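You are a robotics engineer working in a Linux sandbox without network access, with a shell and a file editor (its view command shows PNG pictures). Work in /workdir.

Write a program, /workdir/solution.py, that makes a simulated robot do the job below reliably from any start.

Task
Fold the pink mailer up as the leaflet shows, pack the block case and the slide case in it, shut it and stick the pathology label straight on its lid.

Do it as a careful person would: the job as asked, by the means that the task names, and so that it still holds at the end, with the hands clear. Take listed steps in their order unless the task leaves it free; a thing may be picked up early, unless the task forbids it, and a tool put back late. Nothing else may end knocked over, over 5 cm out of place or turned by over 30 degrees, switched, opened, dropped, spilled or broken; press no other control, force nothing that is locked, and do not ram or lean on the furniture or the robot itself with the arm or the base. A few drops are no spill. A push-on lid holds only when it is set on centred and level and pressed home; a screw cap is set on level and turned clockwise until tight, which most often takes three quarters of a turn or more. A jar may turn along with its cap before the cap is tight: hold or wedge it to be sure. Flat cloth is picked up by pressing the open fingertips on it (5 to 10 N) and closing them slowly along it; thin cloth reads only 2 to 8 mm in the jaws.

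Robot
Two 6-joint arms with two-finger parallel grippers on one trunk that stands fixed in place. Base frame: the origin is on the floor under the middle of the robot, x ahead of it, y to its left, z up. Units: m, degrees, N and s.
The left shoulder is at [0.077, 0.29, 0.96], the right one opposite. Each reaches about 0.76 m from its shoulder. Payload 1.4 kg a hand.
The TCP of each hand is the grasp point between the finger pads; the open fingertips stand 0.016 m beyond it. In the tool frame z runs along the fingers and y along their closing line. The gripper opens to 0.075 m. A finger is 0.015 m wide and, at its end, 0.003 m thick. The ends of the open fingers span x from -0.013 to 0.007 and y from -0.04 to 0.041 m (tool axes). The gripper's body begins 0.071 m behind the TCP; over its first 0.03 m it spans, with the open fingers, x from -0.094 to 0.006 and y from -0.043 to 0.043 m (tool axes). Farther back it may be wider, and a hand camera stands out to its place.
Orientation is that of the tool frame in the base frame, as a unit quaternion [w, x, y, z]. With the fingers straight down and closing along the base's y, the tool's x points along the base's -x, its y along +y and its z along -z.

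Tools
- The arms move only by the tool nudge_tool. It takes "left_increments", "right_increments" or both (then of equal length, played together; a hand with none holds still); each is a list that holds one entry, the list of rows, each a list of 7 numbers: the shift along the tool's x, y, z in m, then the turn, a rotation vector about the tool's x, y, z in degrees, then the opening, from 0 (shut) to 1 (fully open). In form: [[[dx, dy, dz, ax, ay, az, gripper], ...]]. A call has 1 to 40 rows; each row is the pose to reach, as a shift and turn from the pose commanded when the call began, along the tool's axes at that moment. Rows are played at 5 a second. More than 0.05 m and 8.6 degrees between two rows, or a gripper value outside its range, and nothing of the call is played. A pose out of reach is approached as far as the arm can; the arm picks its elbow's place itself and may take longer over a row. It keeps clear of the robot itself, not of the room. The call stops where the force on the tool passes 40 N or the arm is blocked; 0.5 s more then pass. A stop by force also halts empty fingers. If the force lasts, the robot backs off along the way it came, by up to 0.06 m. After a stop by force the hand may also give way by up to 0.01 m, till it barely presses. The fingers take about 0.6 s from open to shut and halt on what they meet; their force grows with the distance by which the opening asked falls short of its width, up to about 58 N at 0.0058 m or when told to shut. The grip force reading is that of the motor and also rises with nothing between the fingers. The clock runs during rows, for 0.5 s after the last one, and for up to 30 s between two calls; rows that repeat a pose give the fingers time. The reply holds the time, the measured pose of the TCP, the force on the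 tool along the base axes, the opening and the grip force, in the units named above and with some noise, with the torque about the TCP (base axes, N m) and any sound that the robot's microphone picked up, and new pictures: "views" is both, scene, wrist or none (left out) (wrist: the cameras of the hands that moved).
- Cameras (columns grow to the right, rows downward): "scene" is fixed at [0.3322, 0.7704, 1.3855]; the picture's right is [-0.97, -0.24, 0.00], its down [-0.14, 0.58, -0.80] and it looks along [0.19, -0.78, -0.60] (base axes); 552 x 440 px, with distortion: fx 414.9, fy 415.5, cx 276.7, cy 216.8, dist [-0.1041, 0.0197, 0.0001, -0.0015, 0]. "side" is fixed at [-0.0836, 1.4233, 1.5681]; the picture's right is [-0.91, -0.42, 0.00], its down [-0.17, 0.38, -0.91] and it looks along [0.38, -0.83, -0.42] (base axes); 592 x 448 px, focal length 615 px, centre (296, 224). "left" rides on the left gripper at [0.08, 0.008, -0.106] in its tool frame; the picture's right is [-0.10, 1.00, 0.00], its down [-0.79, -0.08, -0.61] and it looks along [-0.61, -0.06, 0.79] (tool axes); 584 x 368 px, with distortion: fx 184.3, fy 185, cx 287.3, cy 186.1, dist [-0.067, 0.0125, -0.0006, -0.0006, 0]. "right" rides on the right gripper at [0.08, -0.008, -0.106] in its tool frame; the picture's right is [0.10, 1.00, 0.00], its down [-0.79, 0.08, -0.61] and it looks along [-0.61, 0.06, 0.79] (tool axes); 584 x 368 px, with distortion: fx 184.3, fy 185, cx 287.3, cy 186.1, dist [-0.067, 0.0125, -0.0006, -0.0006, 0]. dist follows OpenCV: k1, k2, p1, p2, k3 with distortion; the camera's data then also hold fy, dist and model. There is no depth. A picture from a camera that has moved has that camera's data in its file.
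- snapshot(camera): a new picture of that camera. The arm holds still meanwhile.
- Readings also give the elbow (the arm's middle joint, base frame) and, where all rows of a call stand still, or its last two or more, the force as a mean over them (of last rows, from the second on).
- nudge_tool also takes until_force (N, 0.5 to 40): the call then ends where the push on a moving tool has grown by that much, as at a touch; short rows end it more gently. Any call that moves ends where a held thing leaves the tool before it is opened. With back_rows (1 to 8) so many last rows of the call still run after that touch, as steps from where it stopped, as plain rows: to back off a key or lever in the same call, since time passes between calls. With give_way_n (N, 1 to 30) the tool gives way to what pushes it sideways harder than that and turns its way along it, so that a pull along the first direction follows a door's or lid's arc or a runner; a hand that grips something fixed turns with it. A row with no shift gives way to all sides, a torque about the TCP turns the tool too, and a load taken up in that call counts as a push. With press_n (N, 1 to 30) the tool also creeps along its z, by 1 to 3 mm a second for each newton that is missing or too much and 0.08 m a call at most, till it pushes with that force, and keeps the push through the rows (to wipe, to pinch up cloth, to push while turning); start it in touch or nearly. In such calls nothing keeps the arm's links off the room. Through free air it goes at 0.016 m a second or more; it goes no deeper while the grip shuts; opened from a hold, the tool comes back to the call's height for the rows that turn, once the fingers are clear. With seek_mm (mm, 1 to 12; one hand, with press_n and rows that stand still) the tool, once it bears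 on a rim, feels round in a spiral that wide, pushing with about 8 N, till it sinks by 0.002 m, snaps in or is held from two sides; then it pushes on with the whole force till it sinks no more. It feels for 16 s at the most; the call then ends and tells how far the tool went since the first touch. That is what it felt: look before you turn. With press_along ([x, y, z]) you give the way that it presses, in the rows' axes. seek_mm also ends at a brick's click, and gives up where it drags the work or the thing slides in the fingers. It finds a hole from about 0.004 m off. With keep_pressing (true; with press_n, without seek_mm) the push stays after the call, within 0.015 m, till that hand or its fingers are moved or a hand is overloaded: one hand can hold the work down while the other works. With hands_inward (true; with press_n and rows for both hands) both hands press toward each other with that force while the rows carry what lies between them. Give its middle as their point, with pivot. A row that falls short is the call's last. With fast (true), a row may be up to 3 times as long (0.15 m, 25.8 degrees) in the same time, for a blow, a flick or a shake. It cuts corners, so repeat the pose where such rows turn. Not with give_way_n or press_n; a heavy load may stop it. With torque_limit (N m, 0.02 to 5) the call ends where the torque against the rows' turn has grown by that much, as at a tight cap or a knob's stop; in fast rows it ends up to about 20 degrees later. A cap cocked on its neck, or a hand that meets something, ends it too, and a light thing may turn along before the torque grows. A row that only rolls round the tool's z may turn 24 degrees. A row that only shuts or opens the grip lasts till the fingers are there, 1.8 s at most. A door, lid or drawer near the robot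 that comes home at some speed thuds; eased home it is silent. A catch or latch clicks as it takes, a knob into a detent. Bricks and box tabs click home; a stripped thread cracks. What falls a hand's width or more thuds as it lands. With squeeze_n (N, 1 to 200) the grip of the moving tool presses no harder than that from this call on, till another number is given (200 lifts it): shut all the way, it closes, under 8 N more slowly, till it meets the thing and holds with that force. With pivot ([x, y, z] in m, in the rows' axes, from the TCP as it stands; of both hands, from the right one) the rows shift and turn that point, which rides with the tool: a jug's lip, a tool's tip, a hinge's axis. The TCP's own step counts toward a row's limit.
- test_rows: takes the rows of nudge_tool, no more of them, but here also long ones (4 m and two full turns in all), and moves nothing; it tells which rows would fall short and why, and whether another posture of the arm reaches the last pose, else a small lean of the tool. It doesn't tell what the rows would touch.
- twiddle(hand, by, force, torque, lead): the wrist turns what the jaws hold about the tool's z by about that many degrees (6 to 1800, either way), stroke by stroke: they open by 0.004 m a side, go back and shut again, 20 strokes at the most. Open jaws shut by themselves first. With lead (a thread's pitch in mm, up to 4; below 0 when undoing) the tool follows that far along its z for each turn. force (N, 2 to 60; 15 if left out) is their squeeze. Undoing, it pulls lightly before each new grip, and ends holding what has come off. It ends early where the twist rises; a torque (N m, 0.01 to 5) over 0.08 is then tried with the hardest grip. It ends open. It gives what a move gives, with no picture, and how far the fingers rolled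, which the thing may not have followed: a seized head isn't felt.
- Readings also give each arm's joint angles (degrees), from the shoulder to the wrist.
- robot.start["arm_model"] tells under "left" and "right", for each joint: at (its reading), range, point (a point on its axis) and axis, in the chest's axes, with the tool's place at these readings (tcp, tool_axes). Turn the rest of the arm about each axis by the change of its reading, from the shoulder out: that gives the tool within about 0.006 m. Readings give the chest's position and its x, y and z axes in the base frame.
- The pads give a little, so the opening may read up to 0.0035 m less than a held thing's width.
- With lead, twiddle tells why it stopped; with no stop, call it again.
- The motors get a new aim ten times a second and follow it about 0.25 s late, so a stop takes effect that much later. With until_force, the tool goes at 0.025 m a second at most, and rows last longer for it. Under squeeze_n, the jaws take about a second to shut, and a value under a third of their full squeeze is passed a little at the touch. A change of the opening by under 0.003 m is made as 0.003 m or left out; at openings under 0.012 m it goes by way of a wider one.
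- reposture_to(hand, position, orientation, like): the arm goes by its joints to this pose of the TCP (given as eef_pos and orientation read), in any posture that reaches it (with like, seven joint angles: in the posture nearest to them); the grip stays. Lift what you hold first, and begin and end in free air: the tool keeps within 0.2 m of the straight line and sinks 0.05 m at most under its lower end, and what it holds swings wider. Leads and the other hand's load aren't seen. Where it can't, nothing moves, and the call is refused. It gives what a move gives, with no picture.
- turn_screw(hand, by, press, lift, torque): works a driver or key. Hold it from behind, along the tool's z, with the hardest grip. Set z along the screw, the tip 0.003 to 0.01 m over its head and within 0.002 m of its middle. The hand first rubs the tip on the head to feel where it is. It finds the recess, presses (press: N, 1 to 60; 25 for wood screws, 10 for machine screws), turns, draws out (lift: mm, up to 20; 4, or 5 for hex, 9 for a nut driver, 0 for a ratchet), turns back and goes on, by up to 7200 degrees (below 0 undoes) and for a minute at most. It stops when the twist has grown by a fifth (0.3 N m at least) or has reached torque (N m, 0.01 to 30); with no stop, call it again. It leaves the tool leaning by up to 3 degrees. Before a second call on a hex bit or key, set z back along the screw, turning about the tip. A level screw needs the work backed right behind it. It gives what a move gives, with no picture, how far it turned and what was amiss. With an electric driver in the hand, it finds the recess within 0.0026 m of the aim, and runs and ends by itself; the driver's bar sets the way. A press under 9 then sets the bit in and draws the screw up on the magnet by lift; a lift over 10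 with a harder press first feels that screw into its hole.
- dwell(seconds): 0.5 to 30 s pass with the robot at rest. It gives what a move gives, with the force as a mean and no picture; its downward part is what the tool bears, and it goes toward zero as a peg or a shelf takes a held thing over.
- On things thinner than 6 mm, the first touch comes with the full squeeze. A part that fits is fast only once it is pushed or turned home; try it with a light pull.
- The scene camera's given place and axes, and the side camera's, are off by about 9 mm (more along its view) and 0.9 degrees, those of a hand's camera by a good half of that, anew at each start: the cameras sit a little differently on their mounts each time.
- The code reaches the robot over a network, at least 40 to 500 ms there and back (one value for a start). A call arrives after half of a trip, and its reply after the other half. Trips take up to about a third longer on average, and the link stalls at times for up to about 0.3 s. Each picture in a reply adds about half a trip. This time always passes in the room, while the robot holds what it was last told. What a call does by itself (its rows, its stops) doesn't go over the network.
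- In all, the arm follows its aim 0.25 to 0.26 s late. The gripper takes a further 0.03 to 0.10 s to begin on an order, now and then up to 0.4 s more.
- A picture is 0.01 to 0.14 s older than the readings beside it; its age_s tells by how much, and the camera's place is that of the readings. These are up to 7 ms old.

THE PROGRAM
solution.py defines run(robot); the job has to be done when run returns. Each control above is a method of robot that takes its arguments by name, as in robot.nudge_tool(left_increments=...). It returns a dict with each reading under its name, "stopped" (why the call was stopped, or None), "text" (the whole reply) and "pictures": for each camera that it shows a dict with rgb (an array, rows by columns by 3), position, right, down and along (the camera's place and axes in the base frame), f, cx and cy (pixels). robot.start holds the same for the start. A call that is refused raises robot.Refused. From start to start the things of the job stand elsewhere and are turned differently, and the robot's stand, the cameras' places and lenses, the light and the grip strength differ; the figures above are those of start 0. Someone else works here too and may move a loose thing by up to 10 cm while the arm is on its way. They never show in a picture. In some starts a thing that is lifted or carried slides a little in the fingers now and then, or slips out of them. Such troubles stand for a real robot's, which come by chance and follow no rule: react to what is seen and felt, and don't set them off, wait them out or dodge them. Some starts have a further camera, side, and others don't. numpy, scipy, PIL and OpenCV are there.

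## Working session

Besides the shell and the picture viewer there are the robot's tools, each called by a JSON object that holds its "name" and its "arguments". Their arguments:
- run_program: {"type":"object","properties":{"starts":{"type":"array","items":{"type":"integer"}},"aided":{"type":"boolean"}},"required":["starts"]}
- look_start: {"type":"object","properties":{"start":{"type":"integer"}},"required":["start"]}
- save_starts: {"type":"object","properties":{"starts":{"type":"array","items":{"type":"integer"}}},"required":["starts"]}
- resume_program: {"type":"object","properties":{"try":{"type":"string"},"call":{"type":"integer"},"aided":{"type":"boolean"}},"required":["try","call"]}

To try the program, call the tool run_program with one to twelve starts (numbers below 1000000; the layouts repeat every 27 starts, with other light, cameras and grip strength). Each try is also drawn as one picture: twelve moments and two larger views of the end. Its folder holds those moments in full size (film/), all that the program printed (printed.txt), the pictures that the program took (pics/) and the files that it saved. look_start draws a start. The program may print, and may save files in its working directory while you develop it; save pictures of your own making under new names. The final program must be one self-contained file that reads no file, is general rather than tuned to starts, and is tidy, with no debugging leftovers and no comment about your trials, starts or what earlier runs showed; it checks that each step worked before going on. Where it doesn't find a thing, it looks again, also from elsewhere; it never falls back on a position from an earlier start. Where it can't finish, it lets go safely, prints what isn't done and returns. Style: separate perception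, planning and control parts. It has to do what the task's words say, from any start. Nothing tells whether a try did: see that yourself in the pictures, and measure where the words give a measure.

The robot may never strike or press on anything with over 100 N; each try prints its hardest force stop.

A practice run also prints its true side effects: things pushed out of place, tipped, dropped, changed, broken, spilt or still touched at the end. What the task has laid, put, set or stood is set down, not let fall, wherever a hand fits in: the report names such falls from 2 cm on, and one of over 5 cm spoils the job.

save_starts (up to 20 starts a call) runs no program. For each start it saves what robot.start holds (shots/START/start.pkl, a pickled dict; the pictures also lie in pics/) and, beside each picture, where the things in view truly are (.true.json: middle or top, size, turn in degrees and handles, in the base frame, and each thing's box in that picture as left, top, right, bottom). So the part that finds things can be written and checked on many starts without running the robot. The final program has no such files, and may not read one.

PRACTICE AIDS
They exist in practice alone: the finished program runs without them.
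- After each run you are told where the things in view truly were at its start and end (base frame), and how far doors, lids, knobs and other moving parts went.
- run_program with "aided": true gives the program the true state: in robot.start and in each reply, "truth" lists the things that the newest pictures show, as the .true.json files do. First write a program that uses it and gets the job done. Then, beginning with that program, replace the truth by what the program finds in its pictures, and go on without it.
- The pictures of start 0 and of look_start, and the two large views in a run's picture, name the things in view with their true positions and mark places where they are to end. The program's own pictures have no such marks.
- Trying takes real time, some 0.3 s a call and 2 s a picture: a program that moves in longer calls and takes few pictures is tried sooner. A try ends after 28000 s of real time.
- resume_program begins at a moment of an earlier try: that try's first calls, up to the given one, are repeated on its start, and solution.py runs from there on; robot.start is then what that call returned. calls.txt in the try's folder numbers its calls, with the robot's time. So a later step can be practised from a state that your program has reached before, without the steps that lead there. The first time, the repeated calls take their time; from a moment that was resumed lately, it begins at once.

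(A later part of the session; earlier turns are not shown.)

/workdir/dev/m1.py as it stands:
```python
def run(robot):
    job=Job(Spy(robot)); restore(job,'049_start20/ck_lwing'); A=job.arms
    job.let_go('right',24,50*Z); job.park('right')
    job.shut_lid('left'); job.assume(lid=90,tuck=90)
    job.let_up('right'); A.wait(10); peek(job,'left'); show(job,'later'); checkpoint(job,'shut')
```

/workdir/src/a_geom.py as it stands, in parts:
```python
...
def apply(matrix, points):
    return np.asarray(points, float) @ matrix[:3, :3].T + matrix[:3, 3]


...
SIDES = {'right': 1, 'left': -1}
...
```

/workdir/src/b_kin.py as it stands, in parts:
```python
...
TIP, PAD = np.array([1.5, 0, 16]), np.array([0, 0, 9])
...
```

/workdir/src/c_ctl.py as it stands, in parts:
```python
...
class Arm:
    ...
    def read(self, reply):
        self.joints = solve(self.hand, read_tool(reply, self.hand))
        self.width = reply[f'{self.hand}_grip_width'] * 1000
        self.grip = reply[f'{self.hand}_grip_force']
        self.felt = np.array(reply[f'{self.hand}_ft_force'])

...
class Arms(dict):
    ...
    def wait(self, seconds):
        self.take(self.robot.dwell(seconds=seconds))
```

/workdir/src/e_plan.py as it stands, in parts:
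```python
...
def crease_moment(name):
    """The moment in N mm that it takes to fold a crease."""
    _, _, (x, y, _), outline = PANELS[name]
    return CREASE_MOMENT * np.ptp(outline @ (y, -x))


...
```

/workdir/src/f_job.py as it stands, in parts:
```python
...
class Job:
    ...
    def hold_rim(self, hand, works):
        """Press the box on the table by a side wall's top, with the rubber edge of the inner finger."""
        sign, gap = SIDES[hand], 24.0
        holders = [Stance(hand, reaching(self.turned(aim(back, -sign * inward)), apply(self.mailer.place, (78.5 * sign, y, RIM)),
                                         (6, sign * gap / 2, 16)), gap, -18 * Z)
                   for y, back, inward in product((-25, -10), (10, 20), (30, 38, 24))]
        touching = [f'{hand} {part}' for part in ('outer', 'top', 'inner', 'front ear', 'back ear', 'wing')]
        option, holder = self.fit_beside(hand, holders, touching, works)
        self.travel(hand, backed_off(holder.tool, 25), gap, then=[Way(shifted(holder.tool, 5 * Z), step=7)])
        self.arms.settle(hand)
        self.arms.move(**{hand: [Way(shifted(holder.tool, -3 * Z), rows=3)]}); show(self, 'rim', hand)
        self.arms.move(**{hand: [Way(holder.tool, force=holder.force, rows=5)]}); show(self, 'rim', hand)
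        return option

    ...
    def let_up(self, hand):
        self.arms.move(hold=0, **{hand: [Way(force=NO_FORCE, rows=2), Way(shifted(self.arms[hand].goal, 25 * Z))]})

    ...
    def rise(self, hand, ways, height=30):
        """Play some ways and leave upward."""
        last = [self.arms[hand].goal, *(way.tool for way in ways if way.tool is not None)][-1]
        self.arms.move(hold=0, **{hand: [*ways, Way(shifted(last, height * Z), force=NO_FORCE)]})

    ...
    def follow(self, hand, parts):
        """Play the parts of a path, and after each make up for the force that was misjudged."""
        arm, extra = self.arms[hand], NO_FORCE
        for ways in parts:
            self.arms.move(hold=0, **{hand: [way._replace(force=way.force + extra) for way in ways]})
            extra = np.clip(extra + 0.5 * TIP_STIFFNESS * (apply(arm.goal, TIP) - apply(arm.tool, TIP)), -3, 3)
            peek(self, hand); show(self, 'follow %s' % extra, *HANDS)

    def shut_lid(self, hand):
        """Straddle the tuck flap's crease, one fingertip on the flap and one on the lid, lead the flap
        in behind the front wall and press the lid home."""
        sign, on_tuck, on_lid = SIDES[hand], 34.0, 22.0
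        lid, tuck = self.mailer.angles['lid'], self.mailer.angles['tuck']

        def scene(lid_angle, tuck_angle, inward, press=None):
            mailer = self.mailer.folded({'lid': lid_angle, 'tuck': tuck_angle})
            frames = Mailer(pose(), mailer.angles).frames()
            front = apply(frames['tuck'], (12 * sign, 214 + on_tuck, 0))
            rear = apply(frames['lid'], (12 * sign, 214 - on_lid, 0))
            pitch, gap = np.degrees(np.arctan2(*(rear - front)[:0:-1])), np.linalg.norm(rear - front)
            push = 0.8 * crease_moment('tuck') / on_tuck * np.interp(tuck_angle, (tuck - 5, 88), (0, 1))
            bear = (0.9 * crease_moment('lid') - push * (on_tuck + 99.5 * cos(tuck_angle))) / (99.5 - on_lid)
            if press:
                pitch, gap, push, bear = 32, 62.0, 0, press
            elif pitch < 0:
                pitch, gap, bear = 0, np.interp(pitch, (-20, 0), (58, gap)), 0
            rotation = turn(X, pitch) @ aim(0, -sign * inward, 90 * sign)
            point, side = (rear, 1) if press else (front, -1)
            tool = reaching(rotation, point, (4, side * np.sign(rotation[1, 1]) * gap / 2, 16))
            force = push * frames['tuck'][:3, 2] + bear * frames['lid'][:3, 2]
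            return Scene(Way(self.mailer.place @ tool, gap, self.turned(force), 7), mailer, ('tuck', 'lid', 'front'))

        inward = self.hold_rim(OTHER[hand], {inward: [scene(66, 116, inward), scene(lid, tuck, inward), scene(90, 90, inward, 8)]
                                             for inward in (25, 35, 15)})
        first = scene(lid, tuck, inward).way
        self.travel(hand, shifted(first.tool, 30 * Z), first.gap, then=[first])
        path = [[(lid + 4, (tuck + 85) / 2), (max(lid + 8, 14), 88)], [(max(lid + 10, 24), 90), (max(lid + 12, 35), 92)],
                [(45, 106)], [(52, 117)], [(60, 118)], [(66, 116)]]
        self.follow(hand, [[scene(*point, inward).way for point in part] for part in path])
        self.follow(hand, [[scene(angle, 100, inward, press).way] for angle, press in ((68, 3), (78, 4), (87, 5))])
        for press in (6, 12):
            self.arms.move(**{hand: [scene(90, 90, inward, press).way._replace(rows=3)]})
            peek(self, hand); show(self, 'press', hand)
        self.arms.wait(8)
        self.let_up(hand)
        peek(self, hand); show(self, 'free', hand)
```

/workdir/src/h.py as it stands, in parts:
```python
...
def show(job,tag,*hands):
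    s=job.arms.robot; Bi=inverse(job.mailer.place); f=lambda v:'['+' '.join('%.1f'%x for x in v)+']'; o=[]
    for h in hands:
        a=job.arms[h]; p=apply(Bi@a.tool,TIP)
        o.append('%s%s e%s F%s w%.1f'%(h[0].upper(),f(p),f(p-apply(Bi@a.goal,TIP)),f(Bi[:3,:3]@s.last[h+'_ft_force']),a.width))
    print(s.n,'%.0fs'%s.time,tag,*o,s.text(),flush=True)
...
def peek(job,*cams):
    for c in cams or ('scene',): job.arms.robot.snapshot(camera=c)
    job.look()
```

View /workdir/v/a.png

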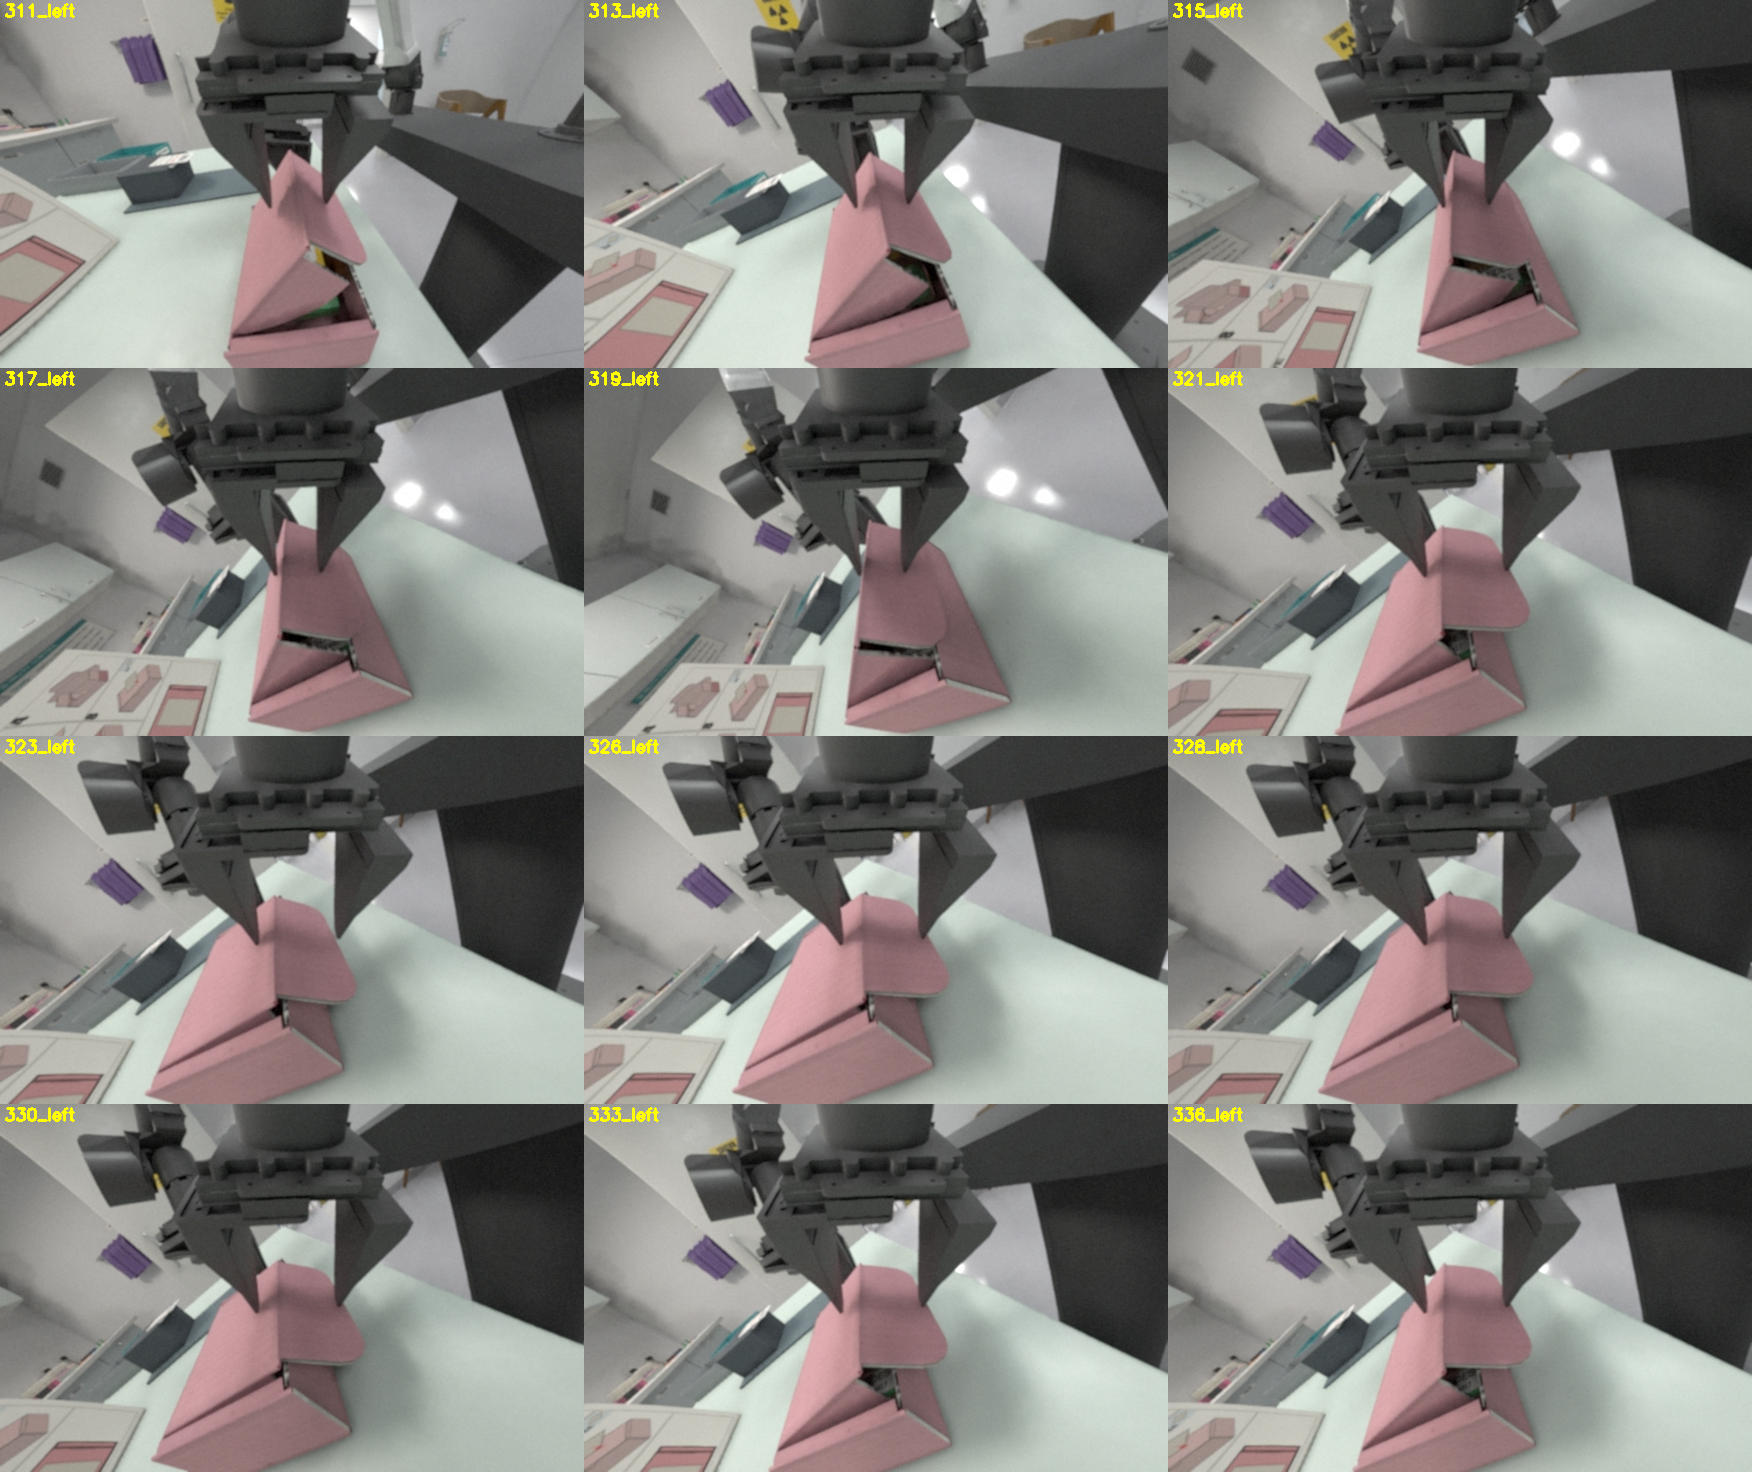

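```bash
cd /workdir && python3 - <<'E'
p='/workdir/src/f_job.py'; s=open(p).read()
s=s.replace("gap, -18 * Z)\n                   for y, back, inward","gap, -26 * Z)\n                   for y, back, inward")
s=s.replace("sign, on_tuck, on_lid = SIDES[hand], 34.0, 22.0","sign, on_tuck, on_lid = SIDES[hand], 39.0, 28.0")
s=s.replace("(12 * sign, 214 + on_tuck, 0)","(-22 * sign, 214 + on_tuck, 0)").replace("(12 * sign, 214 - on_lid, 0)","(-22 * sign, 214 - on_lid, 0)")
s=s.replace("push = 0.8 * crease_moment('tuck')","push = 1.1 * crease_moment('tuck')").replace("bear = (0.9 * crease_moment('lid')","bear = (0.7 * crease_moment('lid')")
s=s.replace("pitch, gap, bear = 0, np.interp(pitch, (-20, 0), (58, gap)), 0","pitch, gap, bear = 0, np.interp(pitch, (-20, 0), (62, gap)), 0")
s=s.replace("""        path = [[(lid + 4, (tuck + 85) / 2), (max(lid + 8, 14), 88)], [(max(lid + 10, 24), 90), (max(lid + 12, 35), 92)],
                [(45, 106)], [(52, 117)], [(60, 118)], [(66, 116)]]""","""        path = [[(lid + 4, (tuck + 85) / 2), (max(lid + 8, 14), 88)], [(max(lid + 10, 24), 90), (max(lid + 12, 33), 94)],
                [(34, 106)], [(36, 118)], [(40, 122)], [(50, 122)], [(58, 120)], [(65, 117)]]""")
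s=s.replace("apply(arm.tool, TIP)), -3, 3)","apply(arm.tool, TIP)), -4, 4)")
s=s.replace("""        self.arms.wait(8)
        self.let_up(hand)
        peek(self, hand); show(self, 'free', hand)
""","""        self.arms.wait(8)
        self.let_up(hand)
        peek(self, hand); show(self, 'free', hand)
        self.rise(hand, [], 40)
        peek(self, hand); show(self, 'free', hand)
""")
open(p,'w').write(s)
E
./mk dev/m1.py && timeout 200 python3 dev/fake.py 20 2>&1| cut -c1-100
```

```text
   choose 14 [25] (4, array([102.,  36.,  20.,  84.,  40.,  83., 242., 239.,  14.]))
245 15s rim R[89.3 -20.6 57.7] e[-0.0 0.0 0.0] F[0.4 0.4 0.0] w24.0 M(409 66 2|-92 t0) F=90 B=89 Tk=
246 17s rim R[89.3 -20.6 60.7] e[0.0 0.0 0.0] F[0.4 0.4 0.0] w24.0 M(409 66 2|-92 t0) F=90 B=89 Tk=4
249 27s follow [0. 0. 0.] L[24.3 22.4 156.4] e[0.0 -0.0 -0.0] F[-1.1 -0.3 0.4] w62.0 R[89.3 -20.6 60
251 29s follow [ 0. -0.  0.] L[24.3 -8.0 128.1] e[-0.0 -0.0 0.0] F[-1.1 -0.3 0.4] w49.5 R[89.3 -20.6
253 30s follow [ 0. -0.  0.] L[24.3 -7.1 123.3] e[0.0 0.0 0.0] F[-1.1 -0.3 0.4] w43.6 R[89.3 -20.6 6
255 31s follow [ 0. -0.  0.] L[24.3 -5.9 118.8] e[-0.0 -0.0 0.0] F[-1.1 -0.3 0.4] w38.3 R[89.3 -20.6
257 32s follow [ 0. -0.  0.] L[24.3 -8.3 114.1] e[0.0 0.0 -0.0] F[-1.1 -0.3 0.4] w36.4 R[89.3 -20.6 
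259 34s follow [ 0. -0.  0.] L[24.3 -16.0 102.8] e[-0.0 -0.0 0.0] F[-1.1 -0.3 0.4] w36.4 R[89.3 -20.
261 35s follow [ 0. -0.  0.] L[24.3 -21.3 92.9] e[-0.0 -0.0 -0.0] F[-1.1 -0.3 0.4] w37.3 R[89.3 -20.
263 36s follow [ 0. -0.  0.] L[24.3 -25.2 83.7] e[0.0 0.0 0.0] F[-1.1 -0.3 0.4] w38.7 R[89.3 -20.6 6
265 37s follow [ 0. -0.  0.] L[24.3 -39.6 78.2] e[-0.0 -0.0 -0.0] F[-1.1 -0.3 0.4] w62.0 R[89.3 -20.
267 38s follow [ 0. -0.  0.] L[24.3 -43.7 66.4] e[-0.0 -0.0 -0.0] F[-1.1 -0.3 0.4] w62.0 R[89.3 -20.
269 39s follow [ 0. -0.  0.] L[24.3 -45.6 55.3] e[-0.0 0.0 0.0] F[-1.1 -0.3 0.4] w62.0 R[89.3 -20.6 
271 41s press L[24.3 -45.8 51.6] e[-0.0 -0.0 -0.0] F[-1.1 -0.3 0.4] w62.0 M(409 66 2|-92 t0) F=90 B=
273 42s press L[24.3 -45.8 51.6] e[0.0 0.0 -0.0] F[-1.1 -0.3 0.4] w62.0 M(409 66 2|-92 t0) F=90 B=89
276 52s free L[24.3 -45.8 76.6] e[-0.0 -0.0 -0.0] F[-1.1 -0.3 0.4] w62.0 M(409 66 2|-92 t0) F=90 B=8
278 53s free L[24.3 -45.8 116.6] e[-0.0 -0.0 -0.0] F[-1.1 -0.3 0.4] w62.0 M(409 66 2|-92 t0) F=90 B=
281 65s later M(409 66 2|-92 t0) F=90 B=89 Lid=90? Tk=90? RFE=90 RBE=89? RO=90 RT=84 RI=95 RW=95? LF
== checkpoint shut call 281 65s M(409 66 2|-92 t0) F=90 B=89 Lid=90? Tk=90? RFE=90 RBE=89? RO=90 RT=
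```

```bash
cd /workdir && cat dev/m1.py && wc -l src/*.py
```

```text
def run(robot):
    job=Job(Spy(robot)); restore(job,'049_start20/ck_lwing'); A=job.arms
    job.let_go('right',24,50*Z); job.park('right')
    job.shut_lid('left'); job.assume(lid=90,tuck=90)
    job.let_up('right'); A.wait(10); peek(job,'left'); show(job,'later'); checkpoint(job,'shut')
  197 src/a_geom.py
  138 src/b_kin.py
  147 src/c_ctl.py
  232 src/e_plan.py
  468 src/f_job.py
   62 src/h.py
 1244 total
```

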